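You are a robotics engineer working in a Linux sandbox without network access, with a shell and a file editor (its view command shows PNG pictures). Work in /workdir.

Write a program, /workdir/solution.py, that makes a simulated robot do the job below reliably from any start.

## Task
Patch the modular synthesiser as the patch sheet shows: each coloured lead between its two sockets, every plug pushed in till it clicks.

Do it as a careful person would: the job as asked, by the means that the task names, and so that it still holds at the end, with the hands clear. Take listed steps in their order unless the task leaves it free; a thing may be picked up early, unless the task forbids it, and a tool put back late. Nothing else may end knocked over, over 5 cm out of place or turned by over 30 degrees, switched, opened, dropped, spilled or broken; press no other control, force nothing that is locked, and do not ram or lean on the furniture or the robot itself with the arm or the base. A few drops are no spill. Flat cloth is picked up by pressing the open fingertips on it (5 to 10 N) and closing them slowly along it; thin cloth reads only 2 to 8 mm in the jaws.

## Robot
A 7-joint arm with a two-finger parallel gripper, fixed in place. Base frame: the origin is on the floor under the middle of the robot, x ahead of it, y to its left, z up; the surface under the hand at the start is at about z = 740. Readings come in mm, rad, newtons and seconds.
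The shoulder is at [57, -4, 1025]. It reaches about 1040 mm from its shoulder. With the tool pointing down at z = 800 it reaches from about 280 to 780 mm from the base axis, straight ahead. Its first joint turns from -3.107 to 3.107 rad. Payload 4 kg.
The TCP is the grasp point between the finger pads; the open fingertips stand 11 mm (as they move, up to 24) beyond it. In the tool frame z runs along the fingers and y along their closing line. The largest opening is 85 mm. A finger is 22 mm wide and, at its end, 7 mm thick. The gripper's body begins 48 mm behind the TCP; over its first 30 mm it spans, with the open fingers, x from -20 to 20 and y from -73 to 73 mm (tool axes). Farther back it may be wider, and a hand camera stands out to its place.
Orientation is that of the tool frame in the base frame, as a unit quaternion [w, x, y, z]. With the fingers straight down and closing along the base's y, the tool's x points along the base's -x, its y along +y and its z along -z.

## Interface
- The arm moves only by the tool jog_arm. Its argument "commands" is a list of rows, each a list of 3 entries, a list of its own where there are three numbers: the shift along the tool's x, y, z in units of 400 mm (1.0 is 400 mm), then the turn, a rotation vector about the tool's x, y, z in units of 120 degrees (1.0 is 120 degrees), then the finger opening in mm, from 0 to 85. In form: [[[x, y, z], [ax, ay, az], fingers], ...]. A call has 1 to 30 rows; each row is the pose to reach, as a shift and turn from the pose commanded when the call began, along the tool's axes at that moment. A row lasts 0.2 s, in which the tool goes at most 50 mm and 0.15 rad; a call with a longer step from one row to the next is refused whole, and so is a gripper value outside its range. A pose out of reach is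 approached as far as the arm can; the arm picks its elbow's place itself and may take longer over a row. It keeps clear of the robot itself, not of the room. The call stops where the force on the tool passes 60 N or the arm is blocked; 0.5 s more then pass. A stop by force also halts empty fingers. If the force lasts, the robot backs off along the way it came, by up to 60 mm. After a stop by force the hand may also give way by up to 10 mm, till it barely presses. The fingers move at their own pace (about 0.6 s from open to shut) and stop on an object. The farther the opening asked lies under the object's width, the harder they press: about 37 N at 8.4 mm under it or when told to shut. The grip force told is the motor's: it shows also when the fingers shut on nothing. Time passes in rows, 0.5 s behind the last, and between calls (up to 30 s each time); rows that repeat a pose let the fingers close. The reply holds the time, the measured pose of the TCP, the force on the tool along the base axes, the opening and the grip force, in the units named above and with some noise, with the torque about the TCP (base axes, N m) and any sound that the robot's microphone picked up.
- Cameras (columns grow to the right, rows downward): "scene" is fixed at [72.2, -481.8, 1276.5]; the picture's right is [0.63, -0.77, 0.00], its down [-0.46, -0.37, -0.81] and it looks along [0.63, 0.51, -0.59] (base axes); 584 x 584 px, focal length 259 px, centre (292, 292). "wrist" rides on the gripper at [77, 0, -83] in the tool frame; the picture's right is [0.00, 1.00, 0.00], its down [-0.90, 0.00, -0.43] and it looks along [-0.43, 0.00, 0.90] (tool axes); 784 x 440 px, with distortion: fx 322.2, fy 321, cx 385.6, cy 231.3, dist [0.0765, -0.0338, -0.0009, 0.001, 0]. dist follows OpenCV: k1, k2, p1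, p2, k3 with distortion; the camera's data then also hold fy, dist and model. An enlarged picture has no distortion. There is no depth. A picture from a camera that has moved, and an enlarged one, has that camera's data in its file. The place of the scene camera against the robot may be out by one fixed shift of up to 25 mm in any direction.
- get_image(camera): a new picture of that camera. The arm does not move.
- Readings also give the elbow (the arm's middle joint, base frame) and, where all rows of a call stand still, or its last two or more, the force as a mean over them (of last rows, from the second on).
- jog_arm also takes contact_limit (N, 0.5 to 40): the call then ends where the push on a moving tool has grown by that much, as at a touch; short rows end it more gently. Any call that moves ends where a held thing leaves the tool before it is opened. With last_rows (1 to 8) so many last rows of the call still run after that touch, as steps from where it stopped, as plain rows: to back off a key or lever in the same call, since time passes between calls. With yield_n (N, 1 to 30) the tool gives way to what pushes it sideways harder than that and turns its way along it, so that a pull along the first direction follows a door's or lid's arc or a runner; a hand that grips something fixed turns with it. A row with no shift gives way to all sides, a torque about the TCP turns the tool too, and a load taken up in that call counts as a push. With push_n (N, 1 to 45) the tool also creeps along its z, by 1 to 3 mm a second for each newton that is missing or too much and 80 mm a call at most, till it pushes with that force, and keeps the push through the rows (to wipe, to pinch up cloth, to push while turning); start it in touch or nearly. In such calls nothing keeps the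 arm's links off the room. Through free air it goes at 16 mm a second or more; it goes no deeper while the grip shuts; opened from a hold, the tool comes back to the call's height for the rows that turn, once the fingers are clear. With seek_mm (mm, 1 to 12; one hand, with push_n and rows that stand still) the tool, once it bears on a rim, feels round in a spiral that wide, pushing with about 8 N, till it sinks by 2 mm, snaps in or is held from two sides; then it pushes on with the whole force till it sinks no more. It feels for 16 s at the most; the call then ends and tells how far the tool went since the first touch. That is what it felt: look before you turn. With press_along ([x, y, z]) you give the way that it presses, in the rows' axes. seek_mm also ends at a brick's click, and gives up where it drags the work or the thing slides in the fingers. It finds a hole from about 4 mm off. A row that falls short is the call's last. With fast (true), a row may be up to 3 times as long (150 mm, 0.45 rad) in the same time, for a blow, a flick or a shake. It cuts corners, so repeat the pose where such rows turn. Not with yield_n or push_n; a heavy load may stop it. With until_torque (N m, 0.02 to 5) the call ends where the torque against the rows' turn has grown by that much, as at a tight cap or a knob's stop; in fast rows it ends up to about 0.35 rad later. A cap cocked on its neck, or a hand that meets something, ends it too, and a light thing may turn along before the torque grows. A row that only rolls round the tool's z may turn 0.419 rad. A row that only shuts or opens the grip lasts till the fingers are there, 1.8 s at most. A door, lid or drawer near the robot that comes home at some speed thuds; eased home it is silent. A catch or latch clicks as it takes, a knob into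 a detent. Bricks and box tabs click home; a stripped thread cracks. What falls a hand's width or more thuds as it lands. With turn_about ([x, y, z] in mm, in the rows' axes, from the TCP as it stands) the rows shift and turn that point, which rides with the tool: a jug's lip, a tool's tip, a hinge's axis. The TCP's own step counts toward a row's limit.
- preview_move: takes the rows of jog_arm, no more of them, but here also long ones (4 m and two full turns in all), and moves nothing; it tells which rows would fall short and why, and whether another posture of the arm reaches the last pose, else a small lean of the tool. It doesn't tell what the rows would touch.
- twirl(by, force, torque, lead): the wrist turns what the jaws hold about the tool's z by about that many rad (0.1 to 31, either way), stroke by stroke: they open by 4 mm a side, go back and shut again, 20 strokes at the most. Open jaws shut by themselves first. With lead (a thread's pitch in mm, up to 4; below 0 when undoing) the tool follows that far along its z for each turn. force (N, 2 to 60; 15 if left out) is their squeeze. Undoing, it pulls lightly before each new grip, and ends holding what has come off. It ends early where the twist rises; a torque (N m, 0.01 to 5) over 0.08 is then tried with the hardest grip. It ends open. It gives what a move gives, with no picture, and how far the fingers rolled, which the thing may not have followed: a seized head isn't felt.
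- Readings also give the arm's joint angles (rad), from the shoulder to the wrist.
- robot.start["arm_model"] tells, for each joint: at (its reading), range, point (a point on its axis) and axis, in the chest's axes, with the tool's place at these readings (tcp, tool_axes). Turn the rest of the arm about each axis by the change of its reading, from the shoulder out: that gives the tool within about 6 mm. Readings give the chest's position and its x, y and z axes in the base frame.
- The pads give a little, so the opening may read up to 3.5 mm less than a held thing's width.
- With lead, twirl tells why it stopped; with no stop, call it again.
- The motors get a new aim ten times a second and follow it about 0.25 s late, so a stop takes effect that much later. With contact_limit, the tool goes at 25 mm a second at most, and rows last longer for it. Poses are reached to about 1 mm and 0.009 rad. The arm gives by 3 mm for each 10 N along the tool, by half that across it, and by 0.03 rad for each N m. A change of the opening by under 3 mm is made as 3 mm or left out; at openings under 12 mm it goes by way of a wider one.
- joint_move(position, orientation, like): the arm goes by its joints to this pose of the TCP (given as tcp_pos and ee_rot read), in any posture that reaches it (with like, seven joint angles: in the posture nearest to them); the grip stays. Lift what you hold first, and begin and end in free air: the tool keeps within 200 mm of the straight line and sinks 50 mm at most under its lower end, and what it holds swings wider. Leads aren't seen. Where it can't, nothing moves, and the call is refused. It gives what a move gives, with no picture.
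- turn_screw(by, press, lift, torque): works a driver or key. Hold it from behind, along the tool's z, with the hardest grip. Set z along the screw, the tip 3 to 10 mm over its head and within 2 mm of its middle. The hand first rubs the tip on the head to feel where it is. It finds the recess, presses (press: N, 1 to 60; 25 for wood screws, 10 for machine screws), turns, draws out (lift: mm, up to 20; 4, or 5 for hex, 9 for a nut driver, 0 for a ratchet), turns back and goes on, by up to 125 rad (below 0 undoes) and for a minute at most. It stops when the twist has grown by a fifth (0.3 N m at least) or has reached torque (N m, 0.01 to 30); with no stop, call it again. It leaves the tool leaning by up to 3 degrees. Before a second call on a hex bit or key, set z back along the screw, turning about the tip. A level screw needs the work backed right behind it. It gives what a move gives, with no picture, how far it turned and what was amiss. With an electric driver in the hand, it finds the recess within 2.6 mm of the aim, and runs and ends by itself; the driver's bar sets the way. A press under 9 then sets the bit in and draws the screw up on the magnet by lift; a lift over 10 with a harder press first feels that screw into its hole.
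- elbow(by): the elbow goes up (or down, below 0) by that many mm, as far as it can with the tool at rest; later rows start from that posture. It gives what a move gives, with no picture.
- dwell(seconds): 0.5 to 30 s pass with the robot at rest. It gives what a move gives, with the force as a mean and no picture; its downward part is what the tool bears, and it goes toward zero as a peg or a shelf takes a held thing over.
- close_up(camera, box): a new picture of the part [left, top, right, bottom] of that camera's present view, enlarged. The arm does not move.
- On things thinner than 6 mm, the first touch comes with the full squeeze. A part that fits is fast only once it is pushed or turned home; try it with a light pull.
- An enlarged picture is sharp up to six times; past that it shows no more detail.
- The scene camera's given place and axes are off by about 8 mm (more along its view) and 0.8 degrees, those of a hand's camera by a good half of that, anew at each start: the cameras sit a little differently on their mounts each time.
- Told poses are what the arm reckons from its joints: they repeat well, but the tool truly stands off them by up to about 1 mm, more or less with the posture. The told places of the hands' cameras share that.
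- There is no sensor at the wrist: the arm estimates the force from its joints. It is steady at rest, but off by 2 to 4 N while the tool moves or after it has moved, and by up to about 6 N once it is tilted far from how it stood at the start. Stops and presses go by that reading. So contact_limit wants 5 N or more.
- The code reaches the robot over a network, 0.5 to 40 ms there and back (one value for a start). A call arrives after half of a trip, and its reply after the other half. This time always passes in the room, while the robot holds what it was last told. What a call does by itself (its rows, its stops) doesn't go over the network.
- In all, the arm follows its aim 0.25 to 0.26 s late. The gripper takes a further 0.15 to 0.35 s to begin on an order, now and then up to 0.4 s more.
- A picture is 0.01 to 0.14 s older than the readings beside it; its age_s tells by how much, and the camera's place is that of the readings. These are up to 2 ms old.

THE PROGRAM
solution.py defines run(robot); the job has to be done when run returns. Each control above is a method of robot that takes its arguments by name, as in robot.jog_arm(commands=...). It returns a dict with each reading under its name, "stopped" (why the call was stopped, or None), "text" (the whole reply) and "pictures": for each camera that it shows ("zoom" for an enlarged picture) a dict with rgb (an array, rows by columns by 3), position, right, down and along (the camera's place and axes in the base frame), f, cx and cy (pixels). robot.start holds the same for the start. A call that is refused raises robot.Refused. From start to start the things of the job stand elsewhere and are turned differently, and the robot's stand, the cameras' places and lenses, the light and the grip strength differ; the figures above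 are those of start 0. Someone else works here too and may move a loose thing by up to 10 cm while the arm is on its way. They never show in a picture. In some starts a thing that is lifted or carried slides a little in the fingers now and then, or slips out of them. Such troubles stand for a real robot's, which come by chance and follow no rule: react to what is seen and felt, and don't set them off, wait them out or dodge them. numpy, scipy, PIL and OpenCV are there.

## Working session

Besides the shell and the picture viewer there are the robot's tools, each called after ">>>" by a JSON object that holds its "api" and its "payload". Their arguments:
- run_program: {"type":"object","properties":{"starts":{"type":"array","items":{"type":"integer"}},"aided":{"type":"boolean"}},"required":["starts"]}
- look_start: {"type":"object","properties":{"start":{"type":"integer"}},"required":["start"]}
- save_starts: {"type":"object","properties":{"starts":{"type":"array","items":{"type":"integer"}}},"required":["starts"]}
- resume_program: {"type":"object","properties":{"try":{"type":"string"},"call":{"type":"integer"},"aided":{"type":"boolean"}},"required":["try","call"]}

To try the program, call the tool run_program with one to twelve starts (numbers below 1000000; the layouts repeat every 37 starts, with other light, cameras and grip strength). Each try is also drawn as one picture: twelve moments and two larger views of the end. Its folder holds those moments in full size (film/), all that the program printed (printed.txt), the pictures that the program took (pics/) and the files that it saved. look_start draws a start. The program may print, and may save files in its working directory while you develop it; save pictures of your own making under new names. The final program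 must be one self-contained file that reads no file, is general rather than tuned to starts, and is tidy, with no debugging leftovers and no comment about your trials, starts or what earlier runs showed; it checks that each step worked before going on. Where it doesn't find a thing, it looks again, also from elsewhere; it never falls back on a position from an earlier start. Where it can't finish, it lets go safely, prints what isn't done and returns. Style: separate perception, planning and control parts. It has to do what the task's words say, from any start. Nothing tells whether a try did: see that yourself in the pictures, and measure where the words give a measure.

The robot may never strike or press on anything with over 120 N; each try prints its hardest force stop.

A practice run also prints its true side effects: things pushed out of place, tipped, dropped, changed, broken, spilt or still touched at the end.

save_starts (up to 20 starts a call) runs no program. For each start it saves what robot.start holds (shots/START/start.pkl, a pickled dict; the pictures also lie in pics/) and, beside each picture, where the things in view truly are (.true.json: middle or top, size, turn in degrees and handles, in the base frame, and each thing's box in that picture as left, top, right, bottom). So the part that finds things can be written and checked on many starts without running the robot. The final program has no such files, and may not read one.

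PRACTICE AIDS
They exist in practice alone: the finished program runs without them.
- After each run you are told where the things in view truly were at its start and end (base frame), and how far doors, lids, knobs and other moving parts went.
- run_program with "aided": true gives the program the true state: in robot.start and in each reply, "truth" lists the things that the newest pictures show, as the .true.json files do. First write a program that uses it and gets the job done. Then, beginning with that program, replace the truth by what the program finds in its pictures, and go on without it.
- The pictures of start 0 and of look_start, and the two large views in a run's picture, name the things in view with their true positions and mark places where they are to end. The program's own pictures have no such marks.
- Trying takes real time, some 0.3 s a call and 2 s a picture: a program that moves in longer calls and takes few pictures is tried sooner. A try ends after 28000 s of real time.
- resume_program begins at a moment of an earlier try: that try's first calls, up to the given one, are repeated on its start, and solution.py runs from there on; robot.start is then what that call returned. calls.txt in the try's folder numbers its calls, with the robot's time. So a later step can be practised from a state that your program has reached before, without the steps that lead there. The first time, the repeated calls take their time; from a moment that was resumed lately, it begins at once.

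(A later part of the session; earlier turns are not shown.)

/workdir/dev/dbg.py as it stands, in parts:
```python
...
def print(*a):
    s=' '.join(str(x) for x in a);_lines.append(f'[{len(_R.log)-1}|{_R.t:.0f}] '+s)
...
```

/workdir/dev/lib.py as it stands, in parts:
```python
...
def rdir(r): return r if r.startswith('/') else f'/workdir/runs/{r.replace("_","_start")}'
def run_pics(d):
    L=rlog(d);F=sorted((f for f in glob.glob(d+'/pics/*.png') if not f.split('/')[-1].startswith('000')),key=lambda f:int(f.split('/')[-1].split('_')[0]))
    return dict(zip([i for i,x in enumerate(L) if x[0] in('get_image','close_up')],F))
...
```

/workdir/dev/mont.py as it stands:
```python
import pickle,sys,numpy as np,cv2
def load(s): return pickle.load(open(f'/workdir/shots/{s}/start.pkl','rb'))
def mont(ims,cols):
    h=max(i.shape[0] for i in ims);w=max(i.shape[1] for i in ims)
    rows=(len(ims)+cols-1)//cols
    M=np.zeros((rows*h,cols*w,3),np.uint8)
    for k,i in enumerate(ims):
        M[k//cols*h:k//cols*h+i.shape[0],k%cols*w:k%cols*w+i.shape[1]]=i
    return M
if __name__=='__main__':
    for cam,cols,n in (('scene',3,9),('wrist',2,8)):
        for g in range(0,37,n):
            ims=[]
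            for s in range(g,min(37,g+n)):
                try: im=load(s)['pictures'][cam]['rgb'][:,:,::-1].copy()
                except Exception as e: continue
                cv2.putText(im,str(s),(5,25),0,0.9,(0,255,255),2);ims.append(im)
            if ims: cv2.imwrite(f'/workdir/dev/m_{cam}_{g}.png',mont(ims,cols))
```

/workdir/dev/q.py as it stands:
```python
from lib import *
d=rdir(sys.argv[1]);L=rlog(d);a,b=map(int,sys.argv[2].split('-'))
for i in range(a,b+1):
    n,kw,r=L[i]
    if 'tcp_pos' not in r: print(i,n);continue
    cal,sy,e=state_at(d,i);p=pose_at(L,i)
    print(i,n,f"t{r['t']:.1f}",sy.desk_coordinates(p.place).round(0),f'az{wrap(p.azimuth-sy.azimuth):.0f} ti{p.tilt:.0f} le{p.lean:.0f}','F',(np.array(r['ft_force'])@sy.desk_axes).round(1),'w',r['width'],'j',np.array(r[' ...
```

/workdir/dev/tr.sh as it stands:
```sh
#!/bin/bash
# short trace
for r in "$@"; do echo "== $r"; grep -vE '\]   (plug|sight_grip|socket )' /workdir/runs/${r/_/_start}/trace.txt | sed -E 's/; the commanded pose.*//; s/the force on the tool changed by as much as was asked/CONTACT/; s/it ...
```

>>> {"api": "run_program", "payload": {"starts": [352,389,347,331,336,346,348,351,360,333,340,365], "aided": true}}

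```text
start 352: the program ran to its end; ended at 1166 s after 417 calls; force stops 0; side effects: none; picture: runs/045_start352/film.png
truly, at the start (base frame, mm): red synthesiser lead middle [635.0, -193.0, 743.0]; red synthesiser plug middle [515.0, -201.0, 747.0], turned -75.0 degrees; red synthesiser plug middle [527.0, -245.0, 747.0], turned -75.0 degrees; yellow synthesiser lead middle [572.0, 433.0, 743.0]; yellow synthesiser plug middle [437.0, 438.0, 747.0], turned -82.0 degrees; yellow synthesiser plug middle [443.0, 392.0, 747.0], turned -82.0 degrees; blue synthesiser lead middle [504.0, 63.0, 743.0]; blue synthesiser plug middle [438.0, -38.0, 747.0], turned -22.0 degrees; blue synthesiser plug middle [480.0, -55.0, 747.0], turned -22.0 degrees; green synthesiser lead middle [620.0, 229.0, 743.0]; green synthesiser plug middle [500.0, 240.0, 747.0], turned -84.0 degrees; green synthesiser plug middle [505.0, 194.0, 747.0], turned -84.0 degrees; purple synthesiser lead middle [670.0, -430.0, 743.0]; purple synthesiser plug middle [571.0, -361.0, 747.0], turned -114.0 degrees; purple synthesiser plug middle [552.0, -403.0, 747.0], turned -114.0 degrees
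truly, at the end (base frame, mm): red synthesiser lead middle [617.0, 229.0, 844.0]; red synthesiser plug middle [678.0, 262.0, 800.0], turned 51.0 degrees; red synthesiser plug middle [655.0, 120.0, 800.0], turned 83.0 degrees; yellow synthesiser lead middle [561.0, 134.0, 824.0]; yellow synthesiser plug middle [672.0, 226.0, 800.0], turned 88.0 degrees; yellow synthesiser plug middle [637.0, 13.0, 801.0], turned 107.0 degrees; blue synthesiser lead middle [546.0, 123.0, 822.0]; blue synthesiser plug middle [649.0, 84.0, 800.0], turned 70.0 degrees; blue synthesiser plug middle [660.0, 155.0, 800.0], turned 86.0 degrees; green synthesiser lead middle [528.0, -2.0, 824.0]; green synthesiser plug middle [625.0, -58.0, 800.0], turned 71.0 degrees; green synthesiser plug middle [643.0, 48.0, 800.0], turned 87.0 degrees; purple synthesiser lead middle [524.0, -41.0, 839.0]; purple synthesiser plug middle [631.0, -23.0, 800.0], turned 85.0 degrees; purple synthesiser plug middle [619.0, -93.0, 800.0], turned 153.0 degrees; modular synthesiser middle [712.0, 55.0, 804.0], turned -99.0 degrees
[417|1166] Patched: red 1 to 5, yellow 2 to 8, blue 4 to 6, green 7 to 10, purple 9 to 11 | setbacks 1 | real 1424

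start 389: the program ran to its end; ended at 1137 s after 404 calls; force stops 0; side effects: none; picture: runs/045_start389/film.png
truly, at the start (base frame, mm): red synthesiser lead middle [635.0, -193.0, 743.0]; red synthesiser plug middle [515.0, -201.0, 747.0], turned -75.0 degrees; red synthesiser plug middle [527.0, -245.0, 747.0], turned -75.0 degrees; yellow synthesiser lead middle [572.0, 433.0, 743.0]; yellow synthesiser plug middle [437.0, 438.0, 747.0], turned -82.0 degrees; yellow synthesiser plug middle [443.0, 392.0, 747.0], turned -82.0 degrees; blue synthesiser lead middle [504.0, 63.0, 743.0]; blue synthesiser plug middle [438.0, -38.0, 747.0], turned -22.0 degrees; blue synthesiser plug middle [480.0, -55.0, 747.0], turned -22.0 degrees; green synthesiser lead middle [620.0, 229.0, 743.0]; green synthesiser plug middle [500.0, 240.0, 747.0], turned -84.0 degrees; green synthesiser plug middle [505.0, 194.0, 747.0], turned -84.0 degrees; purple synthesiser lead middle [670.0, -430.0, 743.0]; purple synthesiser plug middle [571.0, -361.0, 747.0], turned -114.0 degrees; purple synthesiser plug middle [552.0, -403.0, 747.0], turned -114.0 degrees
truly, at the end (base frame, mm): red synthesiser lead middle [601.0, 229.0, 839.0]; red synthesiser plug middle [680.0, 262.0, 800.0], turned 13.0 degrees; red synthesiser plug middle [656.0, 120.0, 800.0], turned 78.0 degrees; yellow synthesiser lead middle [564.0, 137.0, 825.0]; yellow synthesiser plug middle [674.0, 226.0, 800.0], turned 88.0 degrees; yellow synthesiser plug middle [637.0, 13.0, 800.0], turned 107.0 degrees; blue synthesiser lead middle [547.0, 128.0, 822.0]; blue synthesiser plug middle [649.0, 84.0, 800.0], turned 65.0 degrees; blue synthesiser plug middle [662.0, 155.0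, 800.0], turned 75.0 degrees; green synthesiser lead middle [528.0, 1.0, 830.0]; green synthesiser plug middle [625.0, -58.0, 800.0], turned 73.0 degrees; green synthesiser plug middle [643.0, 49.0, 800.0], turned 88.0 degrees; purple synthesiser lead middle [518.0, -38.0, 832.0]; purple synthesiser plug middle [619.0, -93.0, 800.0], turned 56.0 degrees; purple synthesiser plug middle [631.0, -22.0, 800.0], turned 80.0 degrees; modular synthesiser middle [712.0, 55.0, 804.0], turned -100.0 degrees
[404|1137] Patched: red 1 to 5, yellow 2 to 8, blue 4 to 6, green 7 to 10, purple 9 to 11 | setbacks 0 | real 1247

start 347: the program ran to its end; ended at 2549 s after 848 calls; force stops 0; side effects: none; picture: runs/045_start347/film.png
truly, at the start (base frame, mm): red synthesiser lead middle [432.0, 294.0, 743.0]; red synthesiser plug middle [337.0, 221.0, 747.0], turned -41.0 degrees; red synthesiser plug middle [372.0, 191.0, 747.0], turned -41.0 degrees; yellow synthesiser lead middle [40.0, 786.0, 743.0]; yellow synthesiser plug middle [-86.0, 736.0, 747.0], turned -59.0 degrees; yellow synthesiser plug middle [-62.0, 697.0, 747.0], turned -59.0 degrees; blue synthesiser lead middle [156.0, 403.0, 743.0]; blue synthesiser plug middle [247.0, 324.0, 747.0], turned 60.0 degrees; blue synthesiser plug middle [270.0, 363.0, 747.0], turned 60.0 degrees; green synthesiser lead middle [202.0, 710.0, 743.0]; green synthesiser plug middle [83.0, 690.0, 747.0], turned -70.0 degrees; green synthesiser plug middle [99.0, 647.0, 747.0], turned -70.0 degrees; purple synthesiser lead middle [634.0, 294.0, 743.0]; purple synthesiser plug middle [591.0, 181.0, 747.0], turned -10.0 degrees; purple synthesiser plug middle [636.0, 173.0, 747.0], turned -10.0 degrees
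truly, at the end (base frame, mm): red synthesiser lead middle [133.0, 572.0, 841.0]; red synthesiser plug middle [116.0, 603.0, 801.0], turned -117.0 degrees; red synthesiser plug middle [198.0, 485.0, 800.0], turned 122.0 degrees; yellow synthesiser lead middle [124.0, 441.0, 817.0]; yellow synthesiser plug middle [260.0, 396.0, 800.0], turned 63.0 degrees; yellow synthesiser plug middle [137.0, 574.0, 800.0], turned 130.0 degrees; blue synthesiser lead middle [122.0, 413.0, 805.0]; blue synthesiser plug middle [219.0, 455.0, 800.0], turned 125.0 degrees; blue synthesiser plug middle [178.0, 514.0, 800.0], turned 151.0 degrees; green synthesiser lead middle [215.0, 316.0, 823.0]; green synthesiser plug middle [239.0, 425.0, 800.0], turned 118.0 degrees; green synthesiser plug middle [300.0, 337.0, 800.0], turned 112.0 degrees; purple synthesiser lead middle [218.0, 280.0, 808.0]; purple synthesiser plug middle [280.0, 366.0, 800.0], turned 127.0 degrees; purple synthesiser plug middle [321.0, 307.0, 800.0], turned -175.0 degrees; modular synthesiser middle [284.0, 478.0, 804.0], turned -55.0 degrees
[847|2549] Patched: red 1 to 5, yellow 2 to 8, blue 4 to 6, green 7 to 10, purple 9 to 11 | setbacks 9 | real 2434

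start 331: the program ran to its end; ended at 1817 s after 597 calls; force stops 0; side effects: none; picture: runs/045_start331/film.png
truly, at the start (base frame, mm): red synthesiser lead middle [436.0, -273.0, 743.0]; red synthesiser plug middle [333.0, -213.0, 747.0], turned -109.0 degrees; red synthesiser plug middle [318.0, -256.0, 747.0], turned -109.0 degrees; yellow synthesiser lead middle [537.0, 415.0, 743.0]; yellow synthesiser plug middle [405.0, 444.0, 747.0], turned -93.0 degrees; yellow synthesiser plug middle [403.0, 398.0, 747.0], turned -93.0 degrees; blue synthesiser lead middle [312.0, 65.0, 743.0]; blue synthesiser plug middle [305.0, -56.0, 747.0], turned 8.0 degrees; blue synthesiser plug middle [351.0, -49.0, 747.0], turned 8.0 degrees; green synthesiser lead middle [435.0, 266.0, 743.0]; green synthesiser plug middle [315.0, 280.0, 747.0], turned -86.0 degrees; green synthesiser plug middle [319.0, 234.0, 747.0], turned -86.0 degrees; purple synthesiser lead middle [484.0, -447.0, 743.0]; purple synthesiser plug middle [363.0, -445.0, 747.0], turned -80.0 degrees; purple synthesiser plug middle [371.0, -491.0, 747.0], turned -80.0 degrees; modular synthesiser middle [499.0, -10.0, 804.0], turned -97.0 degrees
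truly, at the end (base frame, mm): red synthesiser lead middle [369.0, 126.0, 805.0]; red synthesiser plug middle [440.0, 51.0, 800.0], turned 25.0 degrees; red synthesiser plug middle [457.0, 194.0, 800.0], turned 89.0 degrees; yellow synthesiser lead middle [354.0, 60.0, 813.0]; yellow synthesiser plug middle [453.0, 158.0, 800.0], turned 84.0 degrees; yellow synthesiser plug middle [427.0, -56.0, 800.0], turned 108.0 degrees; blue synthesiser lead middle [348.0, 53.0, 792.0]; blue synthesiser plug middle [444.0, 87.0, 800.0], turned 90.0 degrees; blue synthesiser plug middle [435.0, 16.0, 800.0], turned 146.0 degrees; green synthesiser lead middle [325.0, -66.0, 822.0]; green synthesiser plug middle [431.0, -20.0, 800.0], turned 92.0 degrees; green synthesiser plug middle [418.0, -127.0, 800.0], turned 154.0 degrees; purple synthesiser lead middle [310.0, -111.0, 830.0]; purple synthesiser plug middle [414.0, -163.0, 800.0], turned 55.0 degrees; purple synthesiser plug middle [422.0, -92.0, 800.0], turned 83.0 degrees; modular synthesiser middle [500.0, -10.0, 804.0], turned -97.0 degrees
[597|1817] Patched: red 1 to 5, yellow 2 to 8, blue 4 to 6, green 7 to 10, purple 9 to 11 | setbacks 6 | real 2440

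start 336: the program ran to its end; ended at 1136 s after 413 calls; force stops 0; side effects: none; picture: runs/045_start336/film.png
truly, at the start (base frame, mm): red synthesiser lead middle [680.0, 204.0, 743.0]; red synthesiser plug middle [560.0, 191.0, 747.0], turned -73.0 degrees; red synthesiser plug middle [574.0, 148.0, 747.0], turned -73.0 degrees; yellow synthesiser lead middle [240.0, 710.0, 743.0]; yellow synthesiser plug middle [108.0, 685.0, 747.0], turned -69.0 degrees; yellow synthesiser plug middle [124.0, 642.0, 747.0], turned -69.0 degrees; blue synthesiser lead middle [410.0, 376.0, 743.0]; blue synthesiser plug middle [407.0, 255.0, 747.0], turned 10.0 degrees; blue synthesiser plug middle [452.0, 263.0, 747.0], turned 10.0 degrees; green synthesiser lead middle [322.0, 526.0, 743.0]; green synthesiser plug middle [217.0, 467.0, 747.0], turned -50.0 degrees; green synthesiser plug middle [246.0, 432.0, 747.0], turned -50.0 degrees; purple synthesiser lead middle [844.0, 129.0, 743.0]; purple synthesiser plug middle [723.0, 122.0, 747.0], turned -76.0 degrees; purple synthesiser plug middle [734.0, 78.0, 747.0], turned -76.0 degrees
truly, at the end (base frame, mm): red synthesiser lead middle [334.0, 484.0, 825.0]; red synthesiser plug middle [458.0, 512.0, 800.0], turned 137.0 degrees; red synthesiser plug middle [354.0, 611.0, 800.0], turned 149.0 degrees; yellow synthesiser lead middle [394.0, 445.0, 832.0]; yellow synthesiser plug middle [380.0, 586.0, 800.0], turned 129.0 degrees; yellow synthesiser plug middle [536.0, 437.0, 800.0], turned 165.0 degrees; blue synthesiser lead middle [382.0, 436.0, 813.0]; blue synthesiser plug middle [484.0, 487.0, 800.0], turned 110.0 degrees; blue synthesiser plug middle [432.0, 536.0, 800.0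], turned 137.0 degrees; green synthesiser lead middle [474.0, 347.0, 825.0]; green synthesiser plug middle [588.0, 387.0, 800.0], turned 108.0 degrees; green synthesiser plug middle [510.0, 462.0, 800.0], turned 136.0 degrees; purple synthesiser lead middle [511.0, 310.0, 831.0]; purple synthesiser plug middle [614.0, 362.0, 800.0], turned 104.0 degrees; purple synthesiser plug middle [562.0, 412.0, 800.0], turned 135.0 degrees; modular synthesiser middle [543.0, 523.0, 804.0], turned -44.0 degrees
[413|1136] Patched: red 1 to 5, yellow 2 to 8, blue 4 to 6, green 7 to 10, purple 9 to 11 | setbacks 0 | real 1182

start 346: the program ran to its end; ended at 1073 s after 346 calls; force stops 0; side effects: none; picture: runs/045_start346/film.png
truly, at the start (base frame, mm): red synthesiser lead middle [473.0, -317.0, 743.0]; red synthesiser plug middle [353.0, -306.0, 747.0], turned -84.0 degrees; red synthesiser plug middle [358.0, -352.0, 747.0], turned -84.0 degrees; yellow synthesiser lead middle [530.0, 324.0, 743.0]; yellow synthesiser plug middle [414.0, 394.0, 747.0], turned -112.0 degrees; yellow synthesiser plug middle [397.0, 352.0, 747.0], turned -112.0 degrees; blue synthesiser lead middle [356.0, -56.0, 743.0]; blue synthesiser plug middle [287.0, -155.0, 747.0], turned -24.0 degrees; blue synthesiser plug middle [329.0, -173.0, 747.0], turned -24.0 degrees; green synthesiser lead middle [455.0, 157.0, 743.0]; green synthesiser plug middle [347.0, 210.0, 747.0], turned -105.0 degrees; green synthesiser plug middle [335.0, 165.0, 747.0], turned -105.0 degrees; purple synthesiser lead middle [517.0, -472.0, 743.0]; purple synthesiser plug middle [398.0, -454.0, 747.0], turned -88.0 degrees; purple synthesiser plug middle [399.0, -500.0, 747.0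], turned -88.0 degrees; modular synthesiser middle [529.0, -55.0, 804.0], turned -99.0 degrees
truly, at the end (base frame, mm): red synthesiser lead middle [429.0, 119.0, 831.0]; red synthesiser plug middle [509.0, 22.0, 800.0], turned 73.0 degrees; red synthesiser plug middle [552.0, 159.0, 800.0], turned 98.0 degrees; yellow synthesiser lead middle [400.0, 52.0, 819.0]; yellow synthesiser plug middle [477.0, -81.0, 800.0], turned 73.0 degrees; yellow synthesiser plug middle [541.0, 125.0, 800.0], turned 100.0 degrees; blue synthesiser lead middle [411.0, 52.0, 818.0]; blue synthesiser plug middle [520.0, 56.0, 800.0], turned 78.0 degrees; blue synthesiser plug middle [498.0, -13.0, 800.0], turned 137.0 degrees; green synthesiser lead middle [370.0, -64.0, 819.0]; green synthesiser plug middle [456.0, -150.0, 800.0], turned 47.0 degrees; green synthesiser plug middle [488.0, -47.0, 800.0], turned 74.0 degrees; purple synthesiser lead middle [352.0, -116.0, 832.0]; purple synthesiser plug middle [445.0, -185.0, 800.0], turned 48.0 degrees; purple synthesiser plug middle [467.0, -116.0, 800.0], turned 73.0 degrees; modular synthesiser middle [557.0, -50.0, 804.0], turned -107.0 degrees
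[346|1073] Patched: red 1 to 5, yellow 2 to 8, blue 4 to 6, green 7 to 10, purple 9 to 11 | setbacks 0 | real 1110

start 348: the program ran to its end; ended at 1014 s after 357 calls; force stops 0; side effects: none; picture: runs/045_start348/film.png
truly, at the start (base frame, mm): red synthesiser lead middle [664.0, 218.0, 746.0]; red synthesiser plug middle [548.0, 177.0, 747.0], turned -60.0 degrees; red synthesiser plug middle [581.0, 134.0, 747.0], turned -55.0 degrees; yellow synthesiser lead middle [84.0, 689.0, 743.0]; yellow synthesiser plug middle [-35.0, 624.0, 747.0], turned -51.0 degrees; yellow synthesiser plug middle [-6.0, 588.0, 747.0], turned -51.0 degrees; blue synthesiser lead middle [170.0, 346.0, 743.0]; blue synthesiser plug middle [285.0, 312.0, 747.0], turned 84.0 degrees; blue synthesiser plug middle [290.0, 357.0, 747.0], turned 84.0 degrees; green synthesiser lead middle [218.0, 524.0, 743.0]; green synthesiser plug middle [101.0, 494.0, 747.0], turned -65.0 degrees; green synthesiser plug middle [121.0, 453.0, 747.0], turned -65.0 degrees; purple synthesiser lead middle [657.0, 191.0, 744.0]; purple synthesiser plug middle [612.0, 80.0, 747.0], turned -12.0 degrees; purple synthesiser plug middle [651.0, 72.0, 747.0], turned -10.0 degrees
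truly, at the end (base frame, mm): red synthesiser lead middle [236.0, 477.0, 823.0]; red synthesiser plug middle [361.0, 476.0, 800.0], turned 118.0 degrees; red synthesiser plug middle [283.0, 597.0, 800.0], turned 151.0 degrees; yellow synthesiser lead middle [284.0, 425.0, 829.0]; yellow synthesiser plug middle [303.0, 566.0, 800.0], turned 128.0 degrees; yellow synthesiser plug middle [420.0, 385.0, 801.0], turned 153.0 degrees; blue synthesiser lead middle [267.0, 421.0, 819.0]; blue synthesiser plug middle [381.0, 445.0, 800.0], turned 95.0 degrees; blue synthesiser plug middle [342.0, 506.0, 800.0], turned 118.0 degrees; green synthesiser lead middle [338.0, 312.0, 824.0]; green synthesiser plug middle [459.0, 324.0, 800.0], turned 96.0 degrees; green synthesiser plug middle [400.0, 415.0, 800.0], turned 124.0 degrees; purple synthesiser lead middle [369.0, 271.0, 830.0]; purple synthesiser plug middle [478.0, 294.0, 800.0], turned 49.0 degrees; purple synthesiser plug middle [439.0, 354.0, 800.0], turned -49.0 degrees; modular synthesiser middle [447.0, 466.0, 804.0], turned -57.0 degrees
[357|1014] Patched: red 1 to 5, yellow 2 to 8, blue 4 to 6, green 7 to 10, purple 9 to 11 | setbacks 0 | real 1114

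start 351: the program ran to its end; ended at 1060 s after 345 calls; force stops 0; side effects: none; picture: runs/045_start351/film.png
truly, at the start (base frame, mm): red synthesiser lead middle [423.0, -238.0, 743.0]; red synthesiser plug middle [304.0, -229.0, 747.0], turned -83.0 degrees; red synthesiser plug middle [309.0, -274.0, 747.0], turned -83.0 degrees; yellow synthesiser lead middle [552.0, 409.0, 743.0]; yellow synthesiser plug middle [420.0, 381.0, 747.0], turned -68.0 degrees; yellow synthesiser plug middle [437.0, 338.0, 747.0], turned -68.0 degrees; blue synthesiser lead middle [306.0, -27.0, 743.0]; blue synthesiser plug middle [308.0, -148.0, 747.0], turned 12.0 degrees; blue synthesiser plug middle [353.0, -138.0, 747.0], turned 12.0 degrees; green synthesiser lead middle [442.0, 197.0, 743.0]; green synthesiser plug middle [350.0, 223.0, 747.0], turned -123.0 degrees; green synthesiser plug middle [324.0, 185.0, 747.0], turned -123.0 degrees; purple synthesiser lead middle [432.0, -430.0, 743.0]; purple synthesiser plug middle [311.0, -428.0, 747.0], turned -80.0 degrees; purple synthesiser plug middle [320.0, -473.0, 747.0], turned -80.0 degrees; modular synthesiser middle [520.0, -55.0, 804.0], turned -98.0 degrees
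truly, at the end (base frame, mm): red synthesiser lead middle [383.0, 38.0, 821.0]; red synthesiser plug middle [476.0, 118.0, 800.0], turned 98.0 degrees; red synthesiser plug middle [482.0, -26.0, 800.0], turned 160.0 degrees; yellow synthesiser lead middle [389.0, -29.0, 829.0]; yellow synthesiser plug middle [477.0, 82.0, 800.0], turned 93.0 degrees; yellow synthesiser plug middle [487.0, -134.0, 801.0], turned 118.0 degrees; blue synthesiser lead middle [373.0, -28.0, 819.0]; blue synthesiser plug middle [483.0, -62.0, 800.0], turned 64.0 degrees; blue synthesiser plug middle [480.0, 10.0, 800.0], turned 93.0 degrees; green synthesiser lead middle [391.0, -184.0, 812.0]; green synthesiser plug middle [489.0, -206.0, 800.0], turned 86.0 degrees; green synthesiser plug middle [485.0, -98.0, 800.0], turned 85.0 degrees; purple synthesiser lead middle [380.0, -207.0, 830.0]; purple synthesiser plug middle [491.0, -242.0, 800.0], turned 64.0 degrees; purple synthesiser plug middle [488.0, -170.0, 800.0], turned 94.0 degrees; modular synthesiser middle [551.0, -77.0, 804.0], turned -88.0 degrees
[345|1060] Patched: red 1 to 5, yellow 2 to 8, blue 4 to 6, green 7 to 10, purple 9 to 11 | setbacks 0 | real 1136

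start 360: the program ran to its end; ended at 1012 s after 353 calls; force stops 0; side effects: none; picture: runs/045_start360/film.png
truly, at the start (base frame, mm): red synthesiser lead middle [583.0, 166.0, 743.0]; red synthesiser plug middle [463.0, 160.0, 747.0], turned -76.0 degrees; red synthesiser plug middle [474.0, 116.0, 747.0], turned -76.0 degrees; yellow synthesiser lead middle [124.0, 642.0, 743.0]; yellow synthesiser plug middle [16.0, 561.0, 747.0], turned -44.0 degrees; yellow synthesiser plug middle [49.0, 529.0, 747.0], turned -44.0 degrees; blue synthesiser lead middle [353.0, 330.0, 743.0]; blue synthesiser plug middle [352.0, 209.0, 747.0], turned 10.0 degrees; blue synthesiser plug middle [397.0, 217.0, 747.0], turned 10.0 degrees; green synthesiser lead middle [250.0, 471.0, 743.0]; green synthesiser plug middle [131.0, 453.0, 747.0], turned -70.0 degrees; green synthesiser plug middle [146.0, 409.0, 747.0], turned -70.0 degrees; purple synthesiser lead middle [807.0, 87.0, 743.0]; purple synthesiser plug middle [699.0, 33.0, 747.0], turned -53.0 degrees; purple synthesiser plug middle [727.0, -4.0, 747.0], turned -53.0 degrees
truly, at the end (base frame, mm): red synthesiser lead middle [268.0, 403.0, 828.0]; red synthesiser plug middle [385.0, 448.0, 800.0], turned 150.0 degrees; red synthesiser plug middle [269.0, 532.0, 800.0], turned 170.0 degrees; yellow synthesiser lead middle [332.0, 374.0, 835.0]; yellow synthesiser plug middle [298.0, 511.0, 800.0], turned 146.0 degrees; yellow synthesiser plug middle [473.0, 385.0, 801.0], turned 174.0 degrees; blue synthesiser lead middle [318.0, 362.0, 824.0]; blue synthesiser plug middle [415.0, 427.0, 800.0], turned 115.0 degrees; blue synthesiser plug middle [356.0, 469.0, 800.0],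 turned 139.0 degrees; green synthesiser lead middle [423.0, 288.0, 826.0]; green synthesiser plug middle [531.0, 343.0, 800.0], turned 114.0 degrees; green synthesiser plug middle [444.0, 406.0, 800.0], turned 145.0 degrees; purple synthesiser lead middle [471.0, 259.0, 826.0]; purple synthesiser plug middle [502.0, 364.0, 800.0], turned 145.0 degrees; purple synthesiser plug middle [561.0, 322.0, 800.0], turned -151.0 degrees; modular synthesiser middle [468.0, 471.0, 804.0], turned -36.0 degrees
[352|1012] Patched: red 1 to 5, yellow 2 to 8, blue 4 to 6, green 7 to 10, purple 9 to 11 | setbacks 0 | real 1145

start 333: the program ran to its end; ended at 1144 s after 406 calls; force stops 0; side effects: none; picture: runs/045_start333/film.png
truly, at the start (base frame, mm): red synthesiser lead middle [598.0, -284.0, 743.0]; red synthesiser plug middle [524.0, -198.0, 747.0], turned -127.0 degrees; red synthesiser plug middle [496.0, -235.0, 747.0], turned -127.0 degrees; yellow synthesiser lead middle [696.0, 436.0, 743.0]; yellow synthesiser plug middle [569.0, 484.0, 747.0], turned -101.0 degrees; yellow synthesiser plug middle [561.0, 439.0, 747.0], turned -101.0 degrees; blue synthesiser lead middle [522.0, 169.0, 743.0]; blue synthesiser plug middle [478.0, 57.0, 747.0], turned -10.0 degrees; blue synthesiser plug middle [523.0, 48.0, 747.0], turned -10.0 degrees; green synthesiser lead middle [626.0, 171.0, 743.0]; green synthesiser plug middle [519.0, 227.0, 747.0], turned -106.0 degrees; green synthesiser plug middle [506.0, 183.0, 747.0], turned -107.0 degrees; purple synthesiser lead middle [736.0, -297.0, 743.0]; purple synthesiser plug middle [623.0, -338.0, 747.0], turned -59.0 degrees; purple synthesiser plug middle [646.0, -378.0, 747.0],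 turned -59.0 degrees; modular synthesiser middle [720.0, 38.0, 804.0], turned -81.0 degrees
truly, at the end (base frame, mm): red synthesiser lead middle [533.0, 134.0, 832.0]; red synthesiser plug middle [645.0, 81.0, 800.0], turned 104.0 degrees; red synthesiser plug middle [622.0, 223.0, 800.0], turned 125.0 degrees; yellow synthesiser lead middle [542.0, 62.0, 833.0]; yellow synthesiser plug middle [628.0, 188.0, 800.0], turned 71.0 degrees; yellow synthesiser plug middle [662.0, -25.0, 800.0], turned 98.0 degrees; blue synthesiser lead middle [536.0, 71.0, 834.0]; blue synthesiser plug middle [651.0, 46.0, 800.0], turned 99.0 degrees; blue synthesiser plug middle [639.0, 117.0, 800.0], turned 127.0 degrees; green synthesiser lead middle [558.0, -59.0, 827.0]; green synthesiser plug middle [674.0, -97.0, 800.0], turned 74.0 degrees; green synthesiser plug middle [657.0, 10.0, 800.0], turned 99.0 degrees; purple synthesiser lead middle [566.0, -114.0, 829.0]; purple synthesiser plug middle [680.0, -132.0, 800.0], turned 73.0 degrees; purple synthesiser plug middle [668.0, -61.0, 800.0], turned 104.0 degrees; modular synthesiser middle [720.0, 39.0, 804.0], turned -81.0 degrees
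[406|1144] Patched: red 1 to 5, yellow 2 to 8, blue 4 to 6, green 7 to 10, purple 9 to 11 | setbacks 0 | real 1256

start 340: the program ran to its end; ended at 1038 s after 375 calls; force stops 0; side effects: none; picture: runs/045_start340/film.png
truly, at the start (base frame, mm): red synthesiser lead middle [535.0, 324.0, 743.0]; red synthesiser plug middle [440.0, 251.0, 747.0], turned -42.0 degrees; red synthesiser plug middle [474.0, 221.0, 747.0], turned -42.0 degrees; yellow synthesiser lead middle [299.0, 782.0, 743.0]; yellow synthesiser plug middle [164.0, 775.0, 747.0], turned -77.0 degrees; yellow synthesiser plug middle [174.0, 730.0, 747.0], turned -76.0 degrees; blue synthesiser lead middle [247.0, 402.0, 743.0]; blue synthesiser plug middle [343.0, 328.0, 747.0], turned 63.0 degrees; blue synthesiser plug middle [363.0, 369.0, 747.0], turned 63.0 degrees; green synthesiser lead middle [231.0, 688.0, 743.0]; green synthesiser plug middle [130.0, 623.0, 747.0], turned -46.0 degrees; green synthesiser plug middle [162.0, 590.0, 747.0], turned -46.0 degrees; purple synthesiser lead middle [835.0, 208.0, 743.0]; purple synthesiser plug middle [718.0, 180.0, 747.0], turned -66.0 degrees; purple synthesiser plug middle [737.0, 138.0, 747.0], turned -66.0 degrees
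truly, at the end (base frame, mm): red synthesiser lead middle [291.0, 454.0, 825.0]; red synthesiser plug middle [413.0, 486.0, 800.0], turned 143.0 degrees; red synthesiser plug middle [306.0, 582.0, 800.0], turned 165.0 degrees; yellow synthesiser lead middle [345.0, 407.0, 828.0]; yellow synthesiser plug middle [332.0, 558.0, 800.0], turned 111.0 degrees; yellow synthesiser plug middle [494.0, 414.0, 800.0], turned 143.0 degrees; blue synthesiser lead middle [335.0, 410.0, 827.0]; blue synthesiser plug middle [440.0, 462.0, 800.0], turned 133.0 degrees; blue synthesiser plug middle [386.0, 510.0, 800.0], turned 165.0 degrees; green synthesiser lead middle [434.0, 323.0, 821.0]; green synthesiser plug middle [547.0, 366.0, 800.0], turned 112.0 degrees; green synthesiser plug middle [467.0, 438.0, 800.0], turned 144.0 degrees; purple synthesiser lead middle [473.0, 286.0, 834.0]; purple synthesiser plug middle [574.0, 342.0, 800.0], turned 113.0 degrees; purple synthesiser plug middle [521.0, 390.0, 800.0], turned 143.0 degrees; modular synthesiser middle [498.0, 500.0, 804.0], turned -42.0 degrees
[375|1038] Patched: red 1 to 5, yellow 2 to 8, blue 4 to 6, green 7 to 10, purple 9 to 11 | setbacks 0 | real 1202

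start 365: the program ran to its end; ended at 790 s after 313 calls; force stops 0; side effects: none; picture: runs/045_start365/film.png
truly, at the start (base frame, mm): red synthesiser lead middle [643.0, 294.0, 743.0]; red synthesiser plug middle [537.0, 236.0, 747.0], turned -50.0 degrees; red synthesiser plug middle [567.0, 201.0, 747.0], turned -50.0 degrees; yellow synthesiser lead middle [89.0, 745.0, 743.0]; yellow synthesiser plug middle [-45.0, 726.0, 747.0], turned -72.0 degrees; yellow synthesiser plug middle [-31.0, 682.0, 747.0], turned -72.0 degrees; blue synthesiser lead middle [130.0, 404.0, 743.0]; blue synthesiser plug middle [217.0, 320.0, 747.0], turned 57.0 degrees; blue synthesiser plug middle [242.0, 358.0, 747.0], turned 57.0 degrees; green synthesiser lead middle [174.0, 703.0, 743.0]; green synthesiser plug middle [70.0, 642.0, 747.0], turned -48.0 degrees; green synthesiser plug middle [100.0, 607.0, 747.0], turned -48.0 degrees; purple synthesiser lead middle [613.0, 112.0, 743.0]; purple synthesiser plug middle [493.0, 103.0, 747.0], turned -75.0 degrees; purple synthesiser plug middle [505.0, 59.0, 747.0], turned -75.0 degrees
truly, at the end (base frame, mm): red synthesiser lead middle [141.0, 471.0, 831.0]; red synthesiser plug middle [268.0, 481.0, 800.0], turned 134.0 degrees; red synthesiser plug middle [178.0, 594.0, 801.0], turned 140.0 degrees; yellow synthesiser lead middle [177.0, 413.0, 820.0]; yellow synthesiser plug middle [335.0, 396.0, 800.0], turned 116.0 degrees; yellow synthesiser plug middle [200.0, 565.0, 800.0], turned 123.0 degrees; blue synthesiser lead middle [186.0, 410.0, 817.0]; blue synthesiser plug middle [290.0, 453.0, 800.0], turned 129.0 degrees; blue synthesiser plug middle [245.0, 509.0, 800.0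], turned 155.0 degrees; green synthesiser lead middle [269.0, 318.0, 829.0]; green synthesiser plug middle [312.0, 424.0, 800.0], turned 130.0 degrees; green synthesiser plug middle [379.0, 340.0, 800.0], turned -173.0 degrees; purple synthesiser lead middle [293.0, 273.0, 829.0]; purple synthesiser plug middle [402.0, 312.0, 800.0], turned 98.0 degrees; purple synthesiser plug middle [357.0, 368.0, 800.0], turned 132.0 degrees; modular synthesiser middle [353.0, 480.0, 804.0], turned -52.0 degrees
[313|790] Patched: red 1 to 5, yellow 2 to 8, blue 4 to 6, green 7 to 10, purple 9 to 11 | setbacks 0 | real 969
```

```bash
cd /workdir/dev; cp -r src src_v11; ./tr.sh 045_347 045_331 | cut -c1-140
```

```text
== 045_347
[18|52]   loop red -11 off None
[18|52] unhook  red 1
[18|52] hop 1 [-35 40.] [-32 -8.]
[26|84]  ~ CONTACT
[43|135]   loop red 19 off 28
[43|135] make blue@[75 87 7.] az-71 tilt18.0 f0 l0 -> 6 park[-268 100.] turn71 draw[-81 305.] bend-1 
[71|225] make blue@[-195 107 7.] az61 tilt18.0 f0 l0 -> 4 turn-61 
[100|287]   loop red 19 off 28
[100|287] make red@[221 64 7.] az-170 tilt0.0 f1 l0 -> [324 26 7.] turn0 
[113|323]  ~ CONTACT
[113|323] bring_back
[116|327] Setback: CONTACT
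[126|363]   loop red 0 off 28
[126|363] unhook  red 1
[126|363] hop 1 [-16 34.] [-14 -2.]
[134|395]  ~ CONTACT
[146|425]   loop red 30 off 45
[146|425] make green@[-286 -29 7.] az165 tilt26.0 f1 l0 -> [-295 81 7.] turn0 
[160|458]  ~ CONTACT
[160|458]   lowered short by 6.8
[170|484] make red@[284 16 7.] az-170 tilt0.0 f0 l0 -> [318 -33 7.] turn0 
[188|530]  ~ CONTACT
[188|530]   lowered short by 3.3
[198|564] make red@[326 -4 7.] az-149 tilt18.0 f0 l0 -> 5 park[-304 100.] turn149 draw[443 192.] bend1 
[231|670] make red@[-121 138 7.] az63 tilt18.0 f0 l0 -> 1 turn-63 
[256|737]  ~ went: [7.0, 5.7, -6.5] | sank
[257|738] push_home 1
[259|743]  ~ heard: snap
[262|751]  ~ CONTACT
[266|757]  ~ CONTACT
[277|788] hop -1 [ 6 -8.] [ 11 -72.]
[281|803]  ~ CONTACT
[282|804] Setback: the fingers did not get hold of the case
[293|827] hop -1 [ 9 -9.] [ 14 -73.]
[297|840]  ~ CONTACT
[298|841] Setback: the fingers did not get hold of the case
[308|863] hop -1 [ 9 -9.] [ 14 -73.]
[312|876]  ~ CONTACT
[313|877] Setback: the fingers did not get hold of the case
[324|900] make green@[-276 37 7.] az176 tilt14.0 f0 l0 -> 7 park[268 50.] turn-176 draw[-491 68.] bend-1 
[337|928]  ~ CONTACT
[337|928] bring_back
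[340|933] Setback: CONTACT
[354|980] make green@[-275 54 7.] az-174 tilt18.0 f0 l0 -> 10 park[376 50.] turn174 draw[-493 61.] bend-1 
[399|1139] Setback: the other green plug cannot be taken
[407|1187] make green@[125 169 7.] az158 tilt18.0 f0 l0 -> 7 turn-158 
[415|1213] Setback: the green plug does not lie as it was seen
[439|1297] unplug 10 1.4 
[445|1323]  ~ heard: pop
[446|1325]   draw_out True
[446|1325] lay_down  10 [-1.4  0 18.8] th22.0 None
[470|1415] make green@[ 63 114 7.] az-4 tilt14.0 f0 l0 -> 7 park[268 50.] turn4 bend1 
[486|1454] bring_back
[489|1459] Setback: the plug sits too far turned in the fingers
[519|1559] make purple@[ 409 -155 7.] az-137 tilt0.0 f1 l0 -> [ 435 -101 7.] turn0 
[533|1586]  ~ CONTACT
[533|1586]   lowered short by 5.7
[547|1647] make purple@[ 431 -105 7.] az-136 tilt0.0 f0 l0 -> [377 -79 7.] turn0 
[575|1726] make purple@[377 -79 7.] az-139 tilt18.0 f0 l0 -> 9 park[340 50.] turn139 bend-1 
[606|1820] make purple@[194 97 7.] az-77 tilt18.0 f0 l0 -> 11 turn77 
[643|1925] make yellow@[-380 86 7.] az-179 tilt0.0 f0 l0 -> [-320 91 7.] turn-40 
[671|2016] make yellow@[-323 98 7.] az164 tilt18.0 f0 l0 -> 2 park[-472 100.] turn-164 bend1 
[724|2181] make yellow@[-319 162 7.] az94 tilt18.0 f0 l0 -> 8 turn-94 
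[757|2293] make green@[ 56 120 7.] az-19 tilt18.0 f0 l0 -> 10 park[376 50.] turn19 bend-1 
[765|2322] Setback: the green plug does not lie as it was seen
[791|2410] make green@[60 97 7.] az4 tilt18.0 f0 l0 -> 7 park[-232 100.] turn-4 bend-1 
[822|2496] make green@[-107 123 7.] az14 tilt18.0 f0 l0 -> 10 turn-14 
[847|2549] Patched: red 1 to 5, yellow 2 to 8, blue 4 to 6, green 7 to 10, purple 9 to 11
== 045_331
[18|65] make blue@[ 55 129 7.] az-76 tilt-38.0 f0 l0 -> [-104 149 7.] turn0 
[42|142] make green@[-269 142 7.] az-170 tilt18.0 f0 l0 -> 10 park[376 85.] turn-190 bend-1 
[55|184]  ~ CONTACT
[55|184]   lowered short by 8.2
[58|188]  ~ CONTACT
[58|188]   lowered short by 5.9
[61|192]  ~ CONTACT
[61|192]   lowered short by 12.3
[62|193] Setback: the fingers did not get down beside the plug
[70|222] make green@[-249 133 7.] az-180 tilt18.0 f0 l0 -> 10 park[-124 100.] turn180 bend1 
[83|268]  ~ CONTACT
[83|268]   lowered short by 8.6
[86|272]  ~ CONTACT
[86|272]   lowered short by 12.5
[89|276]  ~ CONTACT
[89|276]   lowered short by 5.2
[90|278] Setback: the fingers did not get down beside the plug
[102|330] make blue@[-84 152 7.] az-94 tilt18.0 f0 l0 -> 4 park[160 100.] turn94 bend-1 
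[129|410] make blue@[ 44 120 7.] az-87 tilt18.0 f0 l0 -> 6 turn87 
[162|500] make red@[268 76 7.] az167 tilt18.0 f0 l0 -> 5 park[-304 100.] turn-167 draw[464 195.] bend1 
[191|604] make red@[-112 89 7.] az85 tilt18.0 f0 l0 -> 1 turn-85 
[204|648]  ~ CONTACT
[204|648]   lowered short by 10.1
[207|652]  ~ CONTACT
[207|652]   lowered short by 11.3
[210|656]  ~ CONTACT
[210|656]   lowered short by 15.9
[211|657] Setback: the fingers did not get down beside the plug
[223|706] make red@[-112 89 7.] az85 tilt18.0 f0 l0 -> 1 turn-85 
[236|744]  ~ CONTACT
[236|744]   lowered short by 14.1
[239|748]  ~ CONTACT
[239|748]   lowered short by 14.0
[242|752]  ~ CONTACT
[242|752]   lowered short by 8.8
[243|753] Setback: the fingers did not get down beside the plug
[255|803] make red@[-112 90 7.] az85 tilt18.0 f0 l0 -> 1 turn-85 
[268|840]  ~ CONTACT
[268|840]   lowered short by 14.8
[271|844]  ~ CONTACT
[271|844]   lowered short by 14.2
[274|848]  ~ CONTACT
[274|848]   lowered short by 7.5
[275|850] Setback: the fingers did not get down beside the plug
[287|899] make red@[-112 89 7.] az85 tilt0.0 f0 l0 -> [-160 125 7.] turn40 
[301|923]  ~ CONTACT
[301|923]   lowered short by 2.1
[307|947] Setback: the other red plug cannot be taken
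[313|966] unplug 5 -0.8 
[319|993]  ~ heard: pop
[320|994]   draw_out True
[320|994] lay_down  5 [-1.4  0 18.8] th22.0 None
[332|1043] make green@[-275 143 7.] az-171 tilt18.0 f0 l0 -> 7 park[268 98.] turn-189 bend-1 
[364|1145] make green@[150 117 7.] az-84 tilt0.0 f0 l0 -> [198 81 7.] turn0 
[388|1205] make green@[186 83 7.] az-74 tilt18.0 f0 l0 -> 10 turn74 
[421|1293] make purple@[489 -5 7.] az-163 tilt18.0 f0 l0 -> 9 park[340 90.] turn163 bend1 
[448|1375] make purple@[269 117 7.] az-67 tilt18.0 f0 l0 -> 11 turn67 
[477|1449] make yellow@[-441 72 7.] az-177 tilt18.0 f0 l0 -> 2 park[-472 100.] turn177 bend-1 
[512|1558] make yellow@[-408 107 7.] az71 tilt18.0 f0 l0 -> 8 turn-71 
[537|1638]   gaps {4: 0.3, 6: 1.2, 7: 0.5, 10: 2.8, 9: 1.5, 11: 1.8, 2: 2.7, 8: 4.0}
[541|1657] make red@[-150 137 7.] az-27 tilt18.0 f0 l0 -> 1 park[-448 100.] turn27 bend-1 
[568|1736]   gaps {4: 0.8, 6: 1.9, 7: 0.3, 10: 2.9, 9: 0.7, 11: 1.4, 2: 2.1, 8: 4.0, 1: 0.9}
[568|1736] make red@[-292 110 7.] az89 tilt18.0 f0 l0 -> 5 turn-89 
[597|1817]   gaps {4: -0.3, 6: 2.2, 7: -0.3, 10: 1.6, 9: 0.8, 11: 0.9, 2: 3.1, 8: 4.4, 1: 1.1, 5: 0.8}
[597|1817] Patched: red 1 to 5, yellow 2 to 8, blue 4 to 6, green 7 to 10, purple 9 to 11
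```

```bash
cd /workdir/dev; python q.py 045_331 202-211 | cut -c1-200; python q.py 045_347 278-283 | cut -c1-200; cat sh.py; python - <<'E'
from lib import *
print([i for i in run_pics(rdir('045_331')) if 40<i<62 or 190<i<212])
print([i for i in run_pics(rdir('045_347')) if 265<i<300])
E
```

```text
202 jog_arm t644.2 [-114.   71.  120.] az76 ti-15 le0 F [-1.8  0.6  0.2] w 23.6 j [ 1.33  0.88  1.36  1.98  2.47 -1.16  1.54] {} 2 
203 jog_arm t646.3 [-109.   89.   59.] az85 ti18 le-1 F [-2.4  1.5  5.3] w 23.6 j [ 0.63  0.57  0.74  2.41  1.82 -0.7   2.6 ] {} 7 
204 jog_arm t648.2 [-108.   93.   37.] az85 ti18 le-1 F [-0.4  3.1  5.3] w 23.6 j [ 0.58  0.64  0.69  2.44  1.67 -0.7   2.75] {'contact_limit': 7.0} 6 stopped in row 3: the force on the tool changed b
205 jog_arm t649.3 [-107.   91.   55.] az84 ti18 le1 F [-0.8  1.8 -0.2] w 23.2 j [ 0.6   0.58  0.72  2.4   1.83 -0.71  2.59] {} 3 
206 jog_arm t650.4 [-121.   88.   58.] az85 ti18 le0 F [-0.7  0.2  0.4] w 23.6 j [ 0.64  0.57  0.71  2.38  1.83 -0.7   2.54] {} 3 
207 jog_arm t652.1 [-122.   89.   38.] az85 ti18 le-0 F [-3.8  0.9  3.3] w 23.6 j [ 0.61  0.63  0.66  2.4   1.72 -0.67  2.65] {'contact_limit': 7.0} 6 stopped in row 3: the force on the tool changed b
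208 jog_arm t653.3 [-119.   88.   58.] az84 ti18 le0 F [-0.9  0.8  0. ] w 23.6 j [ 0.62  0.57  0.69  2.39  1.83 -0.69  2.54] {} 3 
209 jog_arm t654.4 [-97.  91.  58.] az85 ti18 le0 F [-2.5  1.4  1.4] w 23.6 j [ 0.55  0.56  0.7   2.41  1.85 -0.7   2.61] {} 3 
210 jog_arm t655.9 [-97.  92.  43.] az85 ti18 le-0 F [-0.7  3.5  1.5] w 23.2 j [ 0.53  0.61  0.66  2.42  1.76 -0.67  2.7 ] {'contact_limit': 7.0} 6 stopped in row 2: the force on the tool changed by a
211 jog_arm t657.0 [-96.  91.  63.] az85 ti18 le-0 F [-1.2 -0.2 -0.3] w 23.6 j [ 0.56  0.54  0.7   2.41  1.88 -0.68  2.57] {} 3 
278 joint_move t796.5 [-223.   21.  216.] az-0 ti19 le25 F [ 0.3 -0.1 -2.7] w 85.1 j [ 1.2   0.55 -0.5   1.65 -2.53 -0.53 -1.51] {} 0 
279 jog_arm t798.0 [-224.   21.  215.] az-0 ti19 le25 F [ 0.9  1.5 -2.1] w 24.4 j [ 1.2   0.55 -0.5   1.65 -2.52 -0.53 -1.51] {} 2 
280 jog_arm t800.7 [-222.    5.  110.] az0 ti55 le-0 F [ 0.9  2.2 -0.8] w 24.4 j [ 1.9   0.9   0.01  1.63 -1.77 -0.92 -2.37] {} 9 
281 jog_arm t802.6 [-223.   -0.  105.] az0 ti55 le-0 F [1.7 1.8 0.8] w 24.4 j [ 1.9   0.92  0.01  1.62 -1.75 -0.92 -2.39] {'contact_limit': 6} 11 stopped in row 7: the force on the tool changed by as 
282 jog_arm t804.1 [-218.    0.  105.] az-0 ti55 le-1 F [10.7  5.4  2. ] w 3.5 j [ 1.9   0.91  0.01  1.63 -1.76 -0.93 -2.38] {} 2 
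283 jog_arm t806.7 [-217.    1.  106.] az-0 ti55 le-1 F [ 1.3  2.1 -1.1] w 23.5 j [ 1.9   0.91  0.01  1.64 -1.76 -0.93 -2.38] {} 2 
# sh.py cols scale run:call,call ...   (nearest picture at or before each call)
from lib import *
ims=[];sc=float(sys.argv[2])
for a in sys.argv[3:]:
    r,cs=a.split(':');P=run_pics(rdir(r))
    for c in cs.split(','):
        k=max(i for i in P if i<=int(c));im=cv2.resize(cv2.imread(P[k]),None,fx=sc,fy=sc,interpolation=cv2.INTER_AREA)
        cv2.putText(im,f'{r}:{k}',(5,16),0,0.5,(0,255,255),1);ims.append(im)
cv2.imwrite('/workdir/dev/o.png',mont(ims,int(sys.argv[1])))
[42, 50, 52, 191, 199, 201]
[273, 275, 277, 289, 291, 293]
```

```bash
cd /workdir/dev; rm -f o.png; python sh.py 2 0.9 045_331:52,201 045_347:275,277
```

```text
(no output)
```

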